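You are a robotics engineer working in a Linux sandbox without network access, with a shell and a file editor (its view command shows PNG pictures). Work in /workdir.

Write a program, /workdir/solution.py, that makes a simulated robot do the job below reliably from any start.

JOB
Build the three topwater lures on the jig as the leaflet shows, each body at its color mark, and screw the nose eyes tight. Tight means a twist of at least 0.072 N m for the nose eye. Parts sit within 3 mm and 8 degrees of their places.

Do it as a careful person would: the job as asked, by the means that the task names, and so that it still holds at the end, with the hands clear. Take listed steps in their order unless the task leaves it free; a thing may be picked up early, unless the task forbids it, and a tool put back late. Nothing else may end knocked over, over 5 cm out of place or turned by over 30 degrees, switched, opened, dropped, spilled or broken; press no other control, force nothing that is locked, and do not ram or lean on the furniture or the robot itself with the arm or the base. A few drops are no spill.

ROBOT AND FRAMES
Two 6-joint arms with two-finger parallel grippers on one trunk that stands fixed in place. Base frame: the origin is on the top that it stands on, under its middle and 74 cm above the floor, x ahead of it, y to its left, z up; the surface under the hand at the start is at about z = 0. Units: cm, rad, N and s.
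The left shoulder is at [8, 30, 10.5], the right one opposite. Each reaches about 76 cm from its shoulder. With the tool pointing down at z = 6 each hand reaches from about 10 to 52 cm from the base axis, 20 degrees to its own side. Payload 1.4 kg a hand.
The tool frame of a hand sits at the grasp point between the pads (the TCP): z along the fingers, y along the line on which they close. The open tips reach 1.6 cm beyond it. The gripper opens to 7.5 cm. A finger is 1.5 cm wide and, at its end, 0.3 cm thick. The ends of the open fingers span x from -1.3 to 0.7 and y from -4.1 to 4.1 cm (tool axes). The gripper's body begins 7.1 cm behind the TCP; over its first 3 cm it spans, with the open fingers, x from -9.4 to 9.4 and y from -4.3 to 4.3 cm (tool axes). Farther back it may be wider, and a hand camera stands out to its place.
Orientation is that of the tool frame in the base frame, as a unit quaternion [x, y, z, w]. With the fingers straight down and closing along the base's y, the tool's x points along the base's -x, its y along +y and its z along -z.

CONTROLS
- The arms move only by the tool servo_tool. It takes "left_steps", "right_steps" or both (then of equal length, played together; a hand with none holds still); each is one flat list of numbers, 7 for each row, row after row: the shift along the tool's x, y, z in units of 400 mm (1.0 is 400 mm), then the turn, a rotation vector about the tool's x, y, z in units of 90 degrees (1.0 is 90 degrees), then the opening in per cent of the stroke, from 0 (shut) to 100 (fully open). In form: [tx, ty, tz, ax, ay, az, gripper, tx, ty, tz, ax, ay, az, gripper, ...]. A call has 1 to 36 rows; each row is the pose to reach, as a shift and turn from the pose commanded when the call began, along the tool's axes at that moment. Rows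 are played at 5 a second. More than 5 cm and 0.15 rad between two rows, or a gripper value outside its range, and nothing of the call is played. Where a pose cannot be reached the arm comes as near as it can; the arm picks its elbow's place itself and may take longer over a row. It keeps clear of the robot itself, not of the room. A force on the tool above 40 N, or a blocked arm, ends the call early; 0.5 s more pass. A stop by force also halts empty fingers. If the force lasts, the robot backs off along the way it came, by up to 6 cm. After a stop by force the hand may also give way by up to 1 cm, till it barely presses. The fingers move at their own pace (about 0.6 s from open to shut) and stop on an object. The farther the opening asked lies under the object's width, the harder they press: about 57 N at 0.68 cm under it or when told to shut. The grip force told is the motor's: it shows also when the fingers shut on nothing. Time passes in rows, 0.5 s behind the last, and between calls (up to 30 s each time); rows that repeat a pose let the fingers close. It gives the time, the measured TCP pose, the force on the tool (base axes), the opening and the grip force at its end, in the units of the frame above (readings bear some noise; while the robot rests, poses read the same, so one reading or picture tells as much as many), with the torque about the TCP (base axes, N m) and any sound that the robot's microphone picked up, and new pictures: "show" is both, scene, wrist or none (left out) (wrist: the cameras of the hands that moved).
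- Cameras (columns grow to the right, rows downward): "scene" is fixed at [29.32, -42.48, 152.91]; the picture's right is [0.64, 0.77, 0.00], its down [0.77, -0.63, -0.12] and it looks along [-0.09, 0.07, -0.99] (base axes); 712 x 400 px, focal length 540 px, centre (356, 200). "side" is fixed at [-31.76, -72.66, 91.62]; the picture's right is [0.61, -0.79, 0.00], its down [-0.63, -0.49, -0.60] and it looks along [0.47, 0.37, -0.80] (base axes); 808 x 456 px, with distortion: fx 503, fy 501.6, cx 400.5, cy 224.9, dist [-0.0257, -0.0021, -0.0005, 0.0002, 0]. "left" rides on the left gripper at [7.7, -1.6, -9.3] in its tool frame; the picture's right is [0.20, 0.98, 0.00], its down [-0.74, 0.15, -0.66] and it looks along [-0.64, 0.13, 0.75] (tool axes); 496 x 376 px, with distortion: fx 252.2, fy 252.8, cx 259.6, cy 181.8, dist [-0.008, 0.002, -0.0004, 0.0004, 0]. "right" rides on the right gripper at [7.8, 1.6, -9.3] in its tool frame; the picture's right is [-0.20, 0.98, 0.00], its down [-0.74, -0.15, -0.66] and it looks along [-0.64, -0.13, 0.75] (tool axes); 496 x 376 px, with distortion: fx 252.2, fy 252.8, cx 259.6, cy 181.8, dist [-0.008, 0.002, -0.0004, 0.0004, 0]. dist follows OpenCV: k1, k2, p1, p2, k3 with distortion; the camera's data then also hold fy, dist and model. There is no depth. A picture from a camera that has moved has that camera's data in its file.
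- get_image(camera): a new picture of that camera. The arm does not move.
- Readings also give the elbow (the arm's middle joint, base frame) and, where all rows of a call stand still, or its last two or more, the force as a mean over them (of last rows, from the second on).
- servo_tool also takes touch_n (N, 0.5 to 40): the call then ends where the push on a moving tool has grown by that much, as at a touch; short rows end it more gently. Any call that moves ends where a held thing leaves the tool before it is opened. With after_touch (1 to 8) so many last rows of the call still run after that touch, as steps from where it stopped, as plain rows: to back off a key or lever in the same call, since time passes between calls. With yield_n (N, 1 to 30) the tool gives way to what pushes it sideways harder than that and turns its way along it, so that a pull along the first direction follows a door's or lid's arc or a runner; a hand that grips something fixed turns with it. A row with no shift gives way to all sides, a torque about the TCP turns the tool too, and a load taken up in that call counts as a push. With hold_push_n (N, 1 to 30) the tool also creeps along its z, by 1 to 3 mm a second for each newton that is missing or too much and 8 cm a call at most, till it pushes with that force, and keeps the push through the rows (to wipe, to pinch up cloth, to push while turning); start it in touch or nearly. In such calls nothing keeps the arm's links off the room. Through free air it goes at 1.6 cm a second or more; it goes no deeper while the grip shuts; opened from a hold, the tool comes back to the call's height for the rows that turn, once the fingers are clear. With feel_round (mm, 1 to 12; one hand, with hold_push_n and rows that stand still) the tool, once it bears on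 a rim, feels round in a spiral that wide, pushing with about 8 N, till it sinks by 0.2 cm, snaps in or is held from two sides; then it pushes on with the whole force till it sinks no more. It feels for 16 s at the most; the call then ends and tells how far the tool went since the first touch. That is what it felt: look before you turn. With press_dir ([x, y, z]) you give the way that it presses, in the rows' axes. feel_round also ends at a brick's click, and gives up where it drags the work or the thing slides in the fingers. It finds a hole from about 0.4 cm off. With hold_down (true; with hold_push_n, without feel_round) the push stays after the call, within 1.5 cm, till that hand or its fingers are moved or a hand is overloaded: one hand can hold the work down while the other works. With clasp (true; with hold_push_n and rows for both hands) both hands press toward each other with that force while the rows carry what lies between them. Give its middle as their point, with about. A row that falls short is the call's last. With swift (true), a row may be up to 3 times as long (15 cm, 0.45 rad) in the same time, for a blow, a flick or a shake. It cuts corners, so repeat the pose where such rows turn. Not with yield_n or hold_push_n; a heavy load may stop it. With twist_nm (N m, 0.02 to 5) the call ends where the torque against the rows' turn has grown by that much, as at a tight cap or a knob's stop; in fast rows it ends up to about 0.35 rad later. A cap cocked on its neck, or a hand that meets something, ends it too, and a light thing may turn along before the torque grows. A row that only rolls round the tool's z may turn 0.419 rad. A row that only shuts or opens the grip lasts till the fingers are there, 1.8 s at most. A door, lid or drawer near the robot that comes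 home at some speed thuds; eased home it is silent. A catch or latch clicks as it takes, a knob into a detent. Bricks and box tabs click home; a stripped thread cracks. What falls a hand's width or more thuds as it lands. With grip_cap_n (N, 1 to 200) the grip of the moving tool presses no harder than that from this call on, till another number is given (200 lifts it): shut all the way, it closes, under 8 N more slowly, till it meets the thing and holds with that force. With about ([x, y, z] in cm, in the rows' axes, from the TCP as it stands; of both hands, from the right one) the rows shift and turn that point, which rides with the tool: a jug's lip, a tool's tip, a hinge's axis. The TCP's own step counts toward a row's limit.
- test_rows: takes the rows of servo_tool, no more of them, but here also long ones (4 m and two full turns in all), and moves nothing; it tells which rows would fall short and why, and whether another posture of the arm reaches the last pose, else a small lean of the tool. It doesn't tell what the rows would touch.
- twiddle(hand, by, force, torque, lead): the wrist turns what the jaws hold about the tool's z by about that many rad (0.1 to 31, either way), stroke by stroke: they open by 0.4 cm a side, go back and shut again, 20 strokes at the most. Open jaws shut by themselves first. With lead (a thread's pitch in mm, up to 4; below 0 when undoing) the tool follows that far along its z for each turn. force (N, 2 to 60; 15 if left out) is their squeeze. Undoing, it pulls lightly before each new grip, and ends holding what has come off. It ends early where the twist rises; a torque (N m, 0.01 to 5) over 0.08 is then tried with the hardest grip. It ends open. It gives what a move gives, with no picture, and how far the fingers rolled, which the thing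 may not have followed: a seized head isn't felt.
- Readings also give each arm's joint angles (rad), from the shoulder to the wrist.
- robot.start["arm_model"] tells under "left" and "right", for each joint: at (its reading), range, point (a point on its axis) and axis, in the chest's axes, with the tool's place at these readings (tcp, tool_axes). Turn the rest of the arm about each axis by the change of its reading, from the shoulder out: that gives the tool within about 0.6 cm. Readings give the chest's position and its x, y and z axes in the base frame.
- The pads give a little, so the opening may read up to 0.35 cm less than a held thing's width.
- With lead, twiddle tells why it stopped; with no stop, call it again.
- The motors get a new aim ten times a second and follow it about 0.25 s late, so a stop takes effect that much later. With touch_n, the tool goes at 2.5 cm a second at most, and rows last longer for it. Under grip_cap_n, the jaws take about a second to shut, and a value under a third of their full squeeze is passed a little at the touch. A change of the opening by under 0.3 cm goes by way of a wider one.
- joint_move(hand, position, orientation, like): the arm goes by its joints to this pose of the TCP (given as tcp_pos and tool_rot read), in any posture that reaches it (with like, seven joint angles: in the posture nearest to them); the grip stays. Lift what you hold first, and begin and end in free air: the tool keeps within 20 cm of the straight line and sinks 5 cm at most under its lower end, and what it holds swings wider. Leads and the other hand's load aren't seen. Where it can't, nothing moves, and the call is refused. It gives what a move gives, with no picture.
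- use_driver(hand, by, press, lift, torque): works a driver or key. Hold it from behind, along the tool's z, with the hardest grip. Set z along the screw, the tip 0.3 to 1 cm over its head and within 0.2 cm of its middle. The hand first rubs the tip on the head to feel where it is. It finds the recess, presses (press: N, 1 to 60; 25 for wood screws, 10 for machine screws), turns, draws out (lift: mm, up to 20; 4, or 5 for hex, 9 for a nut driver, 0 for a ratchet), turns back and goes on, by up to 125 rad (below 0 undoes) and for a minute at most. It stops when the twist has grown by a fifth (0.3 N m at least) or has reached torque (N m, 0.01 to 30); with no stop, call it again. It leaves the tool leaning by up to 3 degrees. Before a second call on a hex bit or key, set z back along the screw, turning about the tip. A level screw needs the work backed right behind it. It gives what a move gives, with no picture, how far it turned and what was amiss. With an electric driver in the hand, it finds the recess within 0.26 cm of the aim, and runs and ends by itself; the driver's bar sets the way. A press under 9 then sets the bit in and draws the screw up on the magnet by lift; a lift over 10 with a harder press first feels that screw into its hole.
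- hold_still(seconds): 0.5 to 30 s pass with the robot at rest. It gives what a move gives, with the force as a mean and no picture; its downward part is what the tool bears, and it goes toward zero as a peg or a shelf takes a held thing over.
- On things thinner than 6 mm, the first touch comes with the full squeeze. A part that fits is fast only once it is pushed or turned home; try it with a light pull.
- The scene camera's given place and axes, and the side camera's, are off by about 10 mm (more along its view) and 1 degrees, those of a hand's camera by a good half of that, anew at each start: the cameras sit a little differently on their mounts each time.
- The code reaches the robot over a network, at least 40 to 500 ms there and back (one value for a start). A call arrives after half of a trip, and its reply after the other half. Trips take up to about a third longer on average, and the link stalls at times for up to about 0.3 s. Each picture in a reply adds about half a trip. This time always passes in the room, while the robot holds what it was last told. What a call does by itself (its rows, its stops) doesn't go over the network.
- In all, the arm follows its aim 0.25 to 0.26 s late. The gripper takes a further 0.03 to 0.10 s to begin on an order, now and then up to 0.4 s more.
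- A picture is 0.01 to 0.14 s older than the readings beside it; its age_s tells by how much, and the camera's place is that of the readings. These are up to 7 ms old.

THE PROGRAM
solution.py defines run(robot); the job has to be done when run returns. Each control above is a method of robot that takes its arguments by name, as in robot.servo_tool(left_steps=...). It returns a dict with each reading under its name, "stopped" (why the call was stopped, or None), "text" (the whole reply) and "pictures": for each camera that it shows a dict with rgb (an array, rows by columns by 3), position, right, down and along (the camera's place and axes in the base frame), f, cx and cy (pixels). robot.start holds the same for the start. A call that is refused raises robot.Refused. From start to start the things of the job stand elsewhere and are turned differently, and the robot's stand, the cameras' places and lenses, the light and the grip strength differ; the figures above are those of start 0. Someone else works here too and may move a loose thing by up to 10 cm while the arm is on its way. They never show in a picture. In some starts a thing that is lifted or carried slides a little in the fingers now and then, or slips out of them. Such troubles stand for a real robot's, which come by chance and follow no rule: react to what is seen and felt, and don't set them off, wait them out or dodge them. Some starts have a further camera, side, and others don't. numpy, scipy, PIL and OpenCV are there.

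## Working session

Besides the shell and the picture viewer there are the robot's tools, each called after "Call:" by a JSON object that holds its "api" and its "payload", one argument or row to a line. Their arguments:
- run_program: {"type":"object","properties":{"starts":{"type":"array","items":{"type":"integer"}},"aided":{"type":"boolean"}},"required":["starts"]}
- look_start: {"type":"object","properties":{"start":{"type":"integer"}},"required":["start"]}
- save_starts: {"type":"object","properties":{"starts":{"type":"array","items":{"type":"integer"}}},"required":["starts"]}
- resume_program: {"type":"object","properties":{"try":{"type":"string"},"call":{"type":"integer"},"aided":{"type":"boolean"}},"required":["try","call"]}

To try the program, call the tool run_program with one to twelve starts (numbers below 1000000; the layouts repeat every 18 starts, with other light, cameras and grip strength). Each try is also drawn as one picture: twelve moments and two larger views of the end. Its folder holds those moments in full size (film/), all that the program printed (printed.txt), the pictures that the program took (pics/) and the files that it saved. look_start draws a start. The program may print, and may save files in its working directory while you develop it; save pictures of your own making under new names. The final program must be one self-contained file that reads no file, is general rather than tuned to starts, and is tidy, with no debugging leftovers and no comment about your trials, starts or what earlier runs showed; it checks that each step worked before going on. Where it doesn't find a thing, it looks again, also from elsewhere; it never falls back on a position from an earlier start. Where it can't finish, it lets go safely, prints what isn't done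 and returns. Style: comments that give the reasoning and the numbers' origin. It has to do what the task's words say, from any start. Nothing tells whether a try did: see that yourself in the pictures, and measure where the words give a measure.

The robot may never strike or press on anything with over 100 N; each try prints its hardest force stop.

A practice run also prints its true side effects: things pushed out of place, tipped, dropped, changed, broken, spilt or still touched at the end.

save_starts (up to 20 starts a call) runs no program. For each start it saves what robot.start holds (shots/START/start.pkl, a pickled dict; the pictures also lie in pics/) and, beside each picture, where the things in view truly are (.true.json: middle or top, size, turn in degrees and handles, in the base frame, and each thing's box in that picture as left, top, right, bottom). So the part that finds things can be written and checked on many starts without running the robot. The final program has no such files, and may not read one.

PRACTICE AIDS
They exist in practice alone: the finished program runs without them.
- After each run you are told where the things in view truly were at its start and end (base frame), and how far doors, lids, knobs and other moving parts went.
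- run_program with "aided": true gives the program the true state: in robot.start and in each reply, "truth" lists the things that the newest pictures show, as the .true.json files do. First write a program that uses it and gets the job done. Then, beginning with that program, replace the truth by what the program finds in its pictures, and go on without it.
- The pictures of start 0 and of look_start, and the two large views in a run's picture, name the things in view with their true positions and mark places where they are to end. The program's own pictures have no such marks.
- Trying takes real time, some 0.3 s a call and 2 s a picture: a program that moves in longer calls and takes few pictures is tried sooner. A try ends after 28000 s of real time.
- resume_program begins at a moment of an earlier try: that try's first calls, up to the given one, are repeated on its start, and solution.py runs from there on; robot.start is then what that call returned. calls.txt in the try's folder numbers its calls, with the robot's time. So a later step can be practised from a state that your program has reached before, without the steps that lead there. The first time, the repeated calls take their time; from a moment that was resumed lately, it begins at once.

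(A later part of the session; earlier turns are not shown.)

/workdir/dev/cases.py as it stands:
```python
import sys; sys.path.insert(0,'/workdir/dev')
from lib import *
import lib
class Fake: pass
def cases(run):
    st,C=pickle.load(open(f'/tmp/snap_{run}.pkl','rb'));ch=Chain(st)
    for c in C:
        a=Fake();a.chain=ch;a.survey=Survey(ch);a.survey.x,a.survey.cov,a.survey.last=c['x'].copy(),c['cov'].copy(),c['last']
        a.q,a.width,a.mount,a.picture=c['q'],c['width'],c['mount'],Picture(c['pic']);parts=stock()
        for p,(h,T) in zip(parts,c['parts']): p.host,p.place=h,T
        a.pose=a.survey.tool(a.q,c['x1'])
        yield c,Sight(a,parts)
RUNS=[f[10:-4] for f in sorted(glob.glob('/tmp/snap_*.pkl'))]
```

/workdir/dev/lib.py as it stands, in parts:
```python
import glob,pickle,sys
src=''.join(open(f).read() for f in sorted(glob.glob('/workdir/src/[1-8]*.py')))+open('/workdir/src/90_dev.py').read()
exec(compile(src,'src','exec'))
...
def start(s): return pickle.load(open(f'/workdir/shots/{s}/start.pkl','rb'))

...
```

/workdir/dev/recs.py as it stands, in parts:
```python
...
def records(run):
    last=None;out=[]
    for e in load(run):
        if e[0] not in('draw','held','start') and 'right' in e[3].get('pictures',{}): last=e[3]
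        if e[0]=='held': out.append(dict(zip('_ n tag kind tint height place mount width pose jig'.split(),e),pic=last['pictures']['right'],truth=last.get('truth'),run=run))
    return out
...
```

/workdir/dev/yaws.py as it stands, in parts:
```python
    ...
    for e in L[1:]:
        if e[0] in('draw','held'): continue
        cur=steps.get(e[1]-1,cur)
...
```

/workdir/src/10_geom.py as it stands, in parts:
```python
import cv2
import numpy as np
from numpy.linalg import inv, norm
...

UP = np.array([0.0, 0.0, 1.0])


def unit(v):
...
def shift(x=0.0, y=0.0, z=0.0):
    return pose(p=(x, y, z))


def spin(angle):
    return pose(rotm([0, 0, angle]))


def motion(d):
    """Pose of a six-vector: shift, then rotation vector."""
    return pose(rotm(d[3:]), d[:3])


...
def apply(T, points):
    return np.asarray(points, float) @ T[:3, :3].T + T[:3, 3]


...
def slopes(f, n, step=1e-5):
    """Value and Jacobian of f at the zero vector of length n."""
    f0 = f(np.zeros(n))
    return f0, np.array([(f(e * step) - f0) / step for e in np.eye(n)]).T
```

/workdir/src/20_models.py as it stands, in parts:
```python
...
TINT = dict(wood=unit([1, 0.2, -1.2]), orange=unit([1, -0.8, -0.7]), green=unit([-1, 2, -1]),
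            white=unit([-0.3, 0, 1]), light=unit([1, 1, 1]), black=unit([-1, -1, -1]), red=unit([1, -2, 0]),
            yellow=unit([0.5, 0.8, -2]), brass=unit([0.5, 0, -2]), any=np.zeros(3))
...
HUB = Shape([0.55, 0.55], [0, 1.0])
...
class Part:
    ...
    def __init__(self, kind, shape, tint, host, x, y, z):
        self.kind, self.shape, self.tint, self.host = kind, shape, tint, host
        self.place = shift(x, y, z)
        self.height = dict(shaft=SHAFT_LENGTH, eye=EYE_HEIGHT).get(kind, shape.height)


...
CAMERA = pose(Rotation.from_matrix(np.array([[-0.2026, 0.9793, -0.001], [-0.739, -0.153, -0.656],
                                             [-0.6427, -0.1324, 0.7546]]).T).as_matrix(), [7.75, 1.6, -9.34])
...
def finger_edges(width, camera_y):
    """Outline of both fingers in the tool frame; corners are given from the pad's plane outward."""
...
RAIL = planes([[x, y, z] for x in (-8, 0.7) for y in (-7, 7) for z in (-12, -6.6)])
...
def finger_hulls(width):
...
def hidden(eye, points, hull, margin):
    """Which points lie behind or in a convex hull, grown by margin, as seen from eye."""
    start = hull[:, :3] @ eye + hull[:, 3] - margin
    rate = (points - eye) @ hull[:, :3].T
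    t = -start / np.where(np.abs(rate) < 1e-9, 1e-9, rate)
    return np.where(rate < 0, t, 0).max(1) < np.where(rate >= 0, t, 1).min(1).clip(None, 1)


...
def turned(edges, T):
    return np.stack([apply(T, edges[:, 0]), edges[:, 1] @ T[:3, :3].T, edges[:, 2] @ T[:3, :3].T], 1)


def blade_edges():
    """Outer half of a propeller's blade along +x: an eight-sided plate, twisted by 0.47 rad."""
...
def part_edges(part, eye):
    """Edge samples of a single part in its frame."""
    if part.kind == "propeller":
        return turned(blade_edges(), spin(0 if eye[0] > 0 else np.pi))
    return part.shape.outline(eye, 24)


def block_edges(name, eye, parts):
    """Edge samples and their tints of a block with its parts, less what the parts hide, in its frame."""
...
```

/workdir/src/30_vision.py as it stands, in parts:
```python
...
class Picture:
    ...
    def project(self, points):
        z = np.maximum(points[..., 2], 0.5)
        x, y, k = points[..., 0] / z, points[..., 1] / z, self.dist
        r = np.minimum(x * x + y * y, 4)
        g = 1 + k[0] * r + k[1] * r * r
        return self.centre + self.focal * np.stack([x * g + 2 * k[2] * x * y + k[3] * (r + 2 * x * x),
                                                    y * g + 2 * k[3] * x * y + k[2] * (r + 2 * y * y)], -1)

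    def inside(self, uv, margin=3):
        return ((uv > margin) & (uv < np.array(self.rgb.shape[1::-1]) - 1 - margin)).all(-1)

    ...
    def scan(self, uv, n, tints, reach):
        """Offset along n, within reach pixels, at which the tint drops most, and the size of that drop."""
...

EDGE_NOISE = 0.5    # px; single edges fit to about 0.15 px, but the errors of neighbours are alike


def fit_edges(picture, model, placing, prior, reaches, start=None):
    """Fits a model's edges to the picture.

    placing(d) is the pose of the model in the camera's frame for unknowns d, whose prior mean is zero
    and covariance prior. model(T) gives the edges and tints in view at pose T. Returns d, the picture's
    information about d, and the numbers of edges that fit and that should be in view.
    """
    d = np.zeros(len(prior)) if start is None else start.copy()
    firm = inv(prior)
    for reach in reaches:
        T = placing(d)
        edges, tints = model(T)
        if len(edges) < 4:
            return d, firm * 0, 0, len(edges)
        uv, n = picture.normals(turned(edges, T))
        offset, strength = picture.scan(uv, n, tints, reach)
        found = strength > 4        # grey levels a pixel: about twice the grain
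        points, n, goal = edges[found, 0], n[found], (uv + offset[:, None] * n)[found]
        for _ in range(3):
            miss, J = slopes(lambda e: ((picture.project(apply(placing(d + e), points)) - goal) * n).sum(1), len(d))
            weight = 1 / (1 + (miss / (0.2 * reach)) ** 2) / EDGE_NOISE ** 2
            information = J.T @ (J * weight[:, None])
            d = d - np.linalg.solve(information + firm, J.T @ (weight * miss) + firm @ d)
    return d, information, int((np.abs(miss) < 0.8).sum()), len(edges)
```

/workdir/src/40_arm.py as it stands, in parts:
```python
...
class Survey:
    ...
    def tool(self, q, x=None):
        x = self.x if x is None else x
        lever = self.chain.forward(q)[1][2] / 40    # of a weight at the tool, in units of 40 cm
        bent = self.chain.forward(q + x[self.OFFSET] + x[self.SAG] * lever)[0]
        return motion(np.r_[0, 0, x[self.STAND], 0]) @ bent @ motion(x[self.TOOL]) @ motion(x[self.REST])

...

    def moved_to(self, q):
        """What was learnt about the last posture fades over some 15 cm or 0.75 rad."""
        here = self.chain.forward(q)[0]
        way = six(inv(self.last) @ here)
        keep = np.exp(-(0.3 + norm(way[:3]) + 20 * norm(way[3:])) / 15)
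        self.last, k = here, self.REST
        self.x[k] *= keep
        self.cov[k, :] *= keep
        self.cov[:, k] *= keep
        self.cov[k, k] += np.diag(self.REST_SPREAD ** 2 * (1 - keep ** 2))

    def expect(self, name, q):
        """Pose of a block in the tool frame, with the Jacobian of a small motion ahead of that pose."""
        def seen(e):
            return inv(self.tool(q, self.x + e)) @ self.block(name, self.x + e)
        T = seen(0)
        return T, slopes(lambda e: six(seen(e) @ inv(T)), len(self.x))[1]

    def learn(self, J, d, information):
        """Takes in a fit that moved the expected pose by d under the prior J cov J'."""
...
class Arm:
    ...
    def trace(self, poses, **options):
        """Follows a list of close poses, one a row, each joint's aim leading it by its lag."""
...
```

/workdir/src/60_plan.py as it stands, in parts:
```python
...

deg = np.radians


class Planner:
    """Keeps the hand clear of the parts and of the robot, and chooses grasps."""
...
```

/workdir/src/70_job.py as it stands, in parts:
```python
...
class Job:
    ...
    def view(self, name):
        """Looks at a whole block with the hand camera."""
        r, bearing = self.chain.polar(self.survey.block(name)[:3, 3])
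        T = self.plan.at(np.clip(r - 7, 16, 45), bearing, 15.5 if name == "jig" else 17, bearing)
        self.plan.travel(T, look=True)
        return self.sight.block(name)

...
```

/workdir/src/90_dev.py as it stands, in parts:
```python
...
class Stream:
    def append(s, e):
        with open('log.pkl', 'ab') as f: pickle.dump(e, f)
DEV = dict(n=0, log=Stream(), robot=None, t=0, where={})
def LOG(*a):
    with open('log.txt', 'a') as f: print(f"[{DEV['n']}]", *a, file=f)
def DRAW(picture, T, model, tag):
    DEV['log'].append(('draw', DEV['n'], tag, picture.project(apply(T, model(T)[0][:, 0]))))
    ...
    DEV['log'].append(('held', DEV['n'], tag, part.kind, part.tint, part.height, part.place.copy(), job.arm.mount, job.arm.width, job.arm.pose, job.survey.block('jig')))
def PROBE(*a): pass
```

```bash
cd /workdir
grep -h "held gripped" runs/017_*/log.txt | awk '{k=$4; if(!(k in mn)||$6<mn[k])mn[k]=$6; if($6>mx[k])mx[k]=$6} END{for(k in mn)print k,mn[k],mx[k]}'
python3 - <<'E'
import re
p='/workdir/src/20_models.py';s=open(p).read()
s=s.replace('''        self.place = shift(x, y, z)
        self.height = dict''','''        self.place = shift(x, y, z)
        self.board, self.home = host, self.place
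        self.height = dict''')
s=s.replace('''    if part.kind == "propeller":
        return turned(blade_edges(), spin(0 if eye[0] > 0 else np.pi))
    return part.shape.outline(eye, 24)''','''    if part.kind != "propeller":
        return part.shape.outline(eye, 24)
    edges = np.concatenate([turned(blade_edges(), spin(angle)) for angle in (0, np.pi)])
    return edges[~hidden(eye, edges[:, 0], HUB.planes, 0.1)]''')
open(p,'w').write(s)
p='/workdir/src/30_vision.py';s=open(p).read()
i=s.index('EDGE_NOISE =')
s=s[:i]+'''EDGE_NOISE = 0.5    # px; single edges fit to about 0.15 px, but the errors of neighbours are alike

# The unknowns, what the picture tells about them, and the numbers of edge samples that fit and that are in view.
Fit = namedtuple("Fit", "d information good count")


def fit_edges(picture, model, placing, prior, reaches, start=None):
    """Fits a model's edges to the picture, looking for them within ever fewer pixels (reaches).

    placing(d) is the pose of the model in the camera's frame for unknowns d, whose prior mean is zero
    and covariance prior. model(T) gives the edges and tints in view at pose T.
    """
    d = np.zeros(len(prior)) if start is None else start.copy()
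    firm = inv(prior)
    for reach in reaches:
        T = placing(d)
        edges, tints = model(T)
        if len(edges) < 4:
            return Fit(d, 0 * firm, 0, len(edges))
        uv, n = picture.normals(turned(edges, T))
        offset, strength = picture.scan(uv, n, tints, reach)
        found = strength > 4        # grey levels a pixel: about twice the grain
        points, n, goal = edges[found, 0], n[found], (uv + offset[:, None] * n)[found]
        for _ in range(3):
            miss, J = slopes(lambda e: ((picture.project(apply(placing(d + e), points)) - goal) * n).sum(1), len(d))
            weight = 1 / (1 + (miss / (0.2 * reach)) ** 2) / EDGE_NOISE ** 2
            information = J.T @ (J * weight[:, None])
            d = d - np.linalg.solve(information + firm, J.T @ (weight * miss) + firm @ d)
    return Fit(d, information, int((np.abs(miss) < 0.8).sum()), len(edges))


def match(picture, model, placing, prior):
    """Like fit_edges, but finds the model anywhere within three spreads of the prior."""
    size = len(prior)
    edges, tints = model(placing(np.zeros(size)))
    if len(edges) < 8:
        return Fit(np.zeros(size), 0 * prior, 0, len(edges))
    root = np.linalg.cholesky(prior)
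    points, flow = slopes(lambda e: apply(placing(root @ e), edges[:, 0]).ravel(), size)
    pixel_flow = slopes(lambda e: picture.project((points + flow @ e).reshape(-1, 3)).ravel(), size)[1]
    _, pixels, ways = np.linalg.svd(pixel_flow / np.sqrt(len(edges)), full_matrices=False)
    if pixels[0] < 2:
        return fit_edges(picture, model, placing, prior, [r for r in (6, 4, 3, 2, 2) if r < 2.5 + 3 * pixels[0]])

    # The three directions that move the picture most are searched in steps of about 3 px,
    # and the three best places that lie well apart are refined.
    axes = [np.linspace(-3, 3, 2 * int(min(14, p + 0.5)) + 1) * (p > 0.5) for p in pixels[:3]]
    grid = np.stack(np.meshgrid(*axes), -1).reshape(-1, 3)
    normals = picture.normals(turned(edges, placing(np.zeros(size))))[1]
    support = np.concatenate([
        picture.support(picture.project((points + some @ ways[:3] @ flow.T).reshape(len(some), -1, 3)), normals, tints, 2.2)
        for some in np.array_split(grid, len(grid) // 1000 + 1)])
    reaches = (9, 6, 4, 3, 2) if pixels[0] > 9 else (4, 3, 2, 2)
    fits = []
    for _ in range(3):
        best = grid[support.argmax()]
        fits.append(fit_edges(picture, model, placing, prior, reaches, root @ (best @ ways[:3])))
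        support[norm((grid - best) * pixels[:3], axis=1) < 1.2 * reaches[0]] = 0
    return max(fits, key=lambda fit: fit.good - 0.5 * fit.d @ inv(prior) @ fit.d)
'''
open(p,'w').write(s)
p='/workdir/src/10_geom.py';s=open(p).read()
s=s.replace('import cv2\n','from collections import namedtuple\n\nimport cv2\n',1)
s=s.replace('UP = np.array([0.0, 0.0, 1.0])\n','UP = np.array([0.0, 0.0, 1.0])\ndeg = np.radians\n')
open(p,'w').write(s)
p='/workdir/src/60_plan.py';s=open(p).read()
s=s.replace('deg = np.radians\n\n\n','',1)
open(p,'w').write(s)
E
cat > src/50_sight.py <<'E'


# ---------------------------------------------------------------- seeing with the hand camera

class Sight:
    """Finds the blocks and single parts in the newest picture of the hand camera."""

    def __init__(self, arm, parts):
        self.arm, self.parts, self.survey = arm, parts, arm.survey

    def calibrate(self):
        """Finds how the camera truly sits on the hand from the outline of the fingers. Tells whether it did."""
        arm, picture = self.arm, self.arm.picture
        edges = finger_edges(arm.width, CAMERA[1, 3])
        tints = np.tile(TINT["black"], (len(edges), 1))
        seen = turned(edges, inv(CAMERA))
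        r = np.arange(-1.5, 1.51, 0.1)      # the mount is off by about 0.5 cm and 0.5 degrees
        trials = np.stack(np.meshgrid(r, r, r[::2]), -1).reshape(-1, 3)
        score = picture.support(picture.project(seen[None, :, 0] - trials[:, None]), picture.normals(seen)[1], tints, 2)
        fit = fit_edges(picture, lambda T: (edges, tints), lambda d: inv(CAMERA @ motion(d)),
                        np.diag(np.r_[[0.5] * 3, [0.008] * 3] ** 2), (6, 4, 3, 2, 2), np.r_[trials[score.argmax()], 0, 0, 0])
        LOG("calibrate", fit.good, fit.count, fit.d)  # DEV
        arm.mount = CAMERA @ motion(fit.d)
        return fit.good > 0.6 * fit.count

    def in_view(self, points, skip=None):
        """Which points of the tool frame the camera sees past the fingers and the held part."""
        arm = self.arm
        eye, local = arm.mount[:3, 3], apply(inv(arm.mount), points)
        seen = (local[:, 2] > 2) & arm.picture.inside(arm.picture.project(local))
        for hull in finger_hulls(arm.width) + [RAIL]:
            seen &= ~hidden(eye, points, hull, 0.1)
        for part in self.parts:
            if part.host == "hand" and part is not skip:
                back = inv(part.place)
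                seen &= ~hidden(apply(back, eye), apply(back, points), part.shape.planes, 0.15)
        return seen

    def block(self, name, slack=0.0):
        """Fits a block that may have slid by about slack, and updates the survey. Tells whether it was found."""
        arm = self.arm
        self.survey.moved_to(arm.q)
        self.survey.loosen(name, slack)
        expected, J = self.survey.expect(name, arm.q)
        prior = J @ self.survey.cov @ J.T
        to_camera = inv(arm.mount)

        def placing(d):
            return to_camera @ motion(d) @ expected

        def model(T):
            edges, tints = block_edges(name, inv(T)[:3, 3], self.parts)
            seen = self.in_view(apply(arm.mount @ T, edges[:, 0]))
            return edges[seen], tints[seen]

        fit = match(arm.picture, model, placing, prior)
        surprise = fit.d @ inv(prior) @ fit.d
        LOG(f"block {name} {fit.good}/{fit.count} slack {slack} surprise {surprise:.1f} d {fit.d.round(3)}")  # DEV
        DRAW(arm.picture, placing(fit.d), model, name)  # DEV
        # Shadows and stripes spoil up to half of the edges. The wider the search, the more fit by chance.
        enough = 0.6 if np.trace(prior[:3, :3]) > 0.5 ** 2 else 0.45
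        if fit.good < max(16, enough * fit.count) or surprise > 50:
            return False
        self.survey.learn(J, fit.d, fit.information)
        return True

    def outline(self, part, moved, spread):
        """Fits a single part whose pose in the tool frame is moved(d), d having the given spread."""
        arm = self.arm
        to_camera = inv(arm.mount)

        def model(T):
            edges = part_edges(part, inv(T)[:3, 3])
            edges = edges[self.in_view(apply(arm.mount @ T, edges[:, 0]), part)]
            return edges, np.tile(TINT["any"], (len(edges), 1))

        return match(arm.picture, model, lambda d: to_camera @ moved(d), np.diag(np.square(spread)))

    def held(self, part):
        """Corrects the place of the held part if it has slid, or rolled about the line between the pads."""
        def moved(d):
            return motion(np.r_[d[:3], 0, d[3], 0]) @ part.place

        still = self.outline(part, moved, [0.01, 0.03, 0.01, 0.002])
        slid = self.outline(part, moved, [0.2, 0.03, 0.3, 0.05])
        LOG("heldfit", part.kind, still.good, slid.good, slid.count, slid.d)  # DEV
        # The place at which it was gripped is more exact than one picture, so it takes clear evidence.
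        if slid.good > max(1.3 * still.good + 4, 0.5 * slid.count):
            LOG("SLID")  # DEV
            part.place = moved(slid.d * [1, 0, 1, 1])

    def standing(self, part):
        """Tells whether a part is seen at its place on its block."""
        T = inv(self.arm.pose) @ self.survey.block(part.host) @ part.place
        fit = self.outline(part, lambda d: T @ motion(np.r_[d[:3], 0, 0, d[3]]), [0.06, 0.06, 0.04, 0.07])
        LOG("standing", part.kind, part.tint, part.host, fit.good, fit.count, fit.d)  # DEV
        STAND(self, part)  # DEV
        return fit.good > max(6, 0.4 * fit.count)
E
python3 - <<'E'
p='/workdir/src/40_arm.py';s=open(p).read()
s=s.replace('''    def moved_to(self, q):''','''    def loosen(self, name, slack):
        """A block may have slid by about slack, and turned so that its corners move as much."""
        k = self.BLOCK[name]
        self.cov[k, k] += np.diag(np.square([slack, slack, slack / 14]))

    def moved_to(self, q):''')
open(p,'w').write(s)
p='/workdir/src/90_dev.py';s=open(p).read()
s=s.replace("def PROBE(*a): pass\n","def STAND(s, part):\n    DEV['log'].append(('stand', DEV['n'], s.parts.index(part), [(p.host, p.place.copy()) for p in s.parts], s.arm.mount, s.arm.width, s.arm.pose, s.survey.x.copy()))\n")
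open(p,'w').write(s)
E
sed -i "s/('draw','held')/('draw','held','stand')/; s/('draw','held','start')/('draw','held','stand','start')/" dev/*.py
cat > /tmp/b.py <<'E'
from cases import *
out=[];lib.LOG=lambda*a:out.append(a[0])
for run in sys.argv[1:] or RUNS:
    t=time.time();bad=[];dx=[];sh=[]
    for c,s in cases(run):
        grip=c['width']<2.7 and abs(c['width']-2.4)>.05 and abs(c['width']-2.6)>.03 and c['name']!='jig'
        ok=s.block(c['name'],0.12 if grip else 0)
        g,n=map(int,out[-1].split()[2].split('/'));sh.append(g/n)
        P=lambda x:(inv(s.survey.block(c['name'],x))@s.survey.tool(c['q'],x))[:3,3]
        e=norm(P(s.survey.x)-P(c['x1']))
        if not ok or not c['ok'] or e>0.08: bad.append(f"   {c['n']} old {c['ok']} new {ok} e {e:.2f} {out[-1]}")
    print(run,round(time.time()-t),np.percentile(sh,[0,5,50]).round(2));print('\n'.join(bad))
E
(dev/py /tmp/b.py 017_start34 017_start21 017_start22 017_start23 017_start24 017_start32 > /tmp/o1 2>&1 & dev/py /tmp/b.py 017_start18 017_start25 017_start26 017_start35 > /tmp/o2 2>&1; wait); cat /tmp/o1 /tmp/o2
```

```text
shaft 0.16 0.22
body 2.26 2.46
propeller 0.98 1.05
bead 1.18 1.3
head 2.37 2.61
eye 1.16 1.21
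017_start34 3 [0.92 0.92 0.96]
   3 old False new True e 0.64 block small 220/239 slack 0 surprise 0.7 d [ 0.538  0.34   0.067  0.001  0.008 -0.008]
017_start21 19 [0.65 0.75 0.88]
   199 old False new True e 0.07 block tall 72/111 slack 0.12 surprise 0.9 d [-0.023  0.069  0.     0.002  0.001  0.   ]
017_start22 22 [0.65 0.73 0.86]
   253 old False new True e 0.12 block tall 92/141 slack 0.12 surprise 3.1 d [-0.031  0.105 -0.033  0.002 -0.001 -0.005]
017_start23 17 [0.58 0.72 0.87]
   227 old False new True e 0.11 block tall 81/140 slack 0.12 surprise 3.8 d [-0.02  -0.093 -0.059  0.001 -0.001  0.004]
017_start24 10 [0.73 0.74 0.93]
   103 old False new True e 0.26 block small 73/100 slack 0.12 surprise 9.4 d [-0.027 -0.255  0.065  0.005  0.001  0.008]
017_start32 21 [0.66 0.73 0.88]
   195 old False new True e 0.05 block tall 78/119 slack 0.12 surprise 2.6 d [ 0.048  0.016 -0.009  0.003  0.003  0.001]
017_start18 31 [0.7  0.75 0.88]
   385 old False new True e 0.22 block small 140/160 slack 0.12 surprise 4.3 d [ 0.118 -0.18  -0.026 -0.001  0.    -0.015]
017_start25 26 [0.67 0.73 0.87]

017_start26 24 [0.72 0.75 0.89]

017_start35 25 [0.7  0.76 0.88]
```

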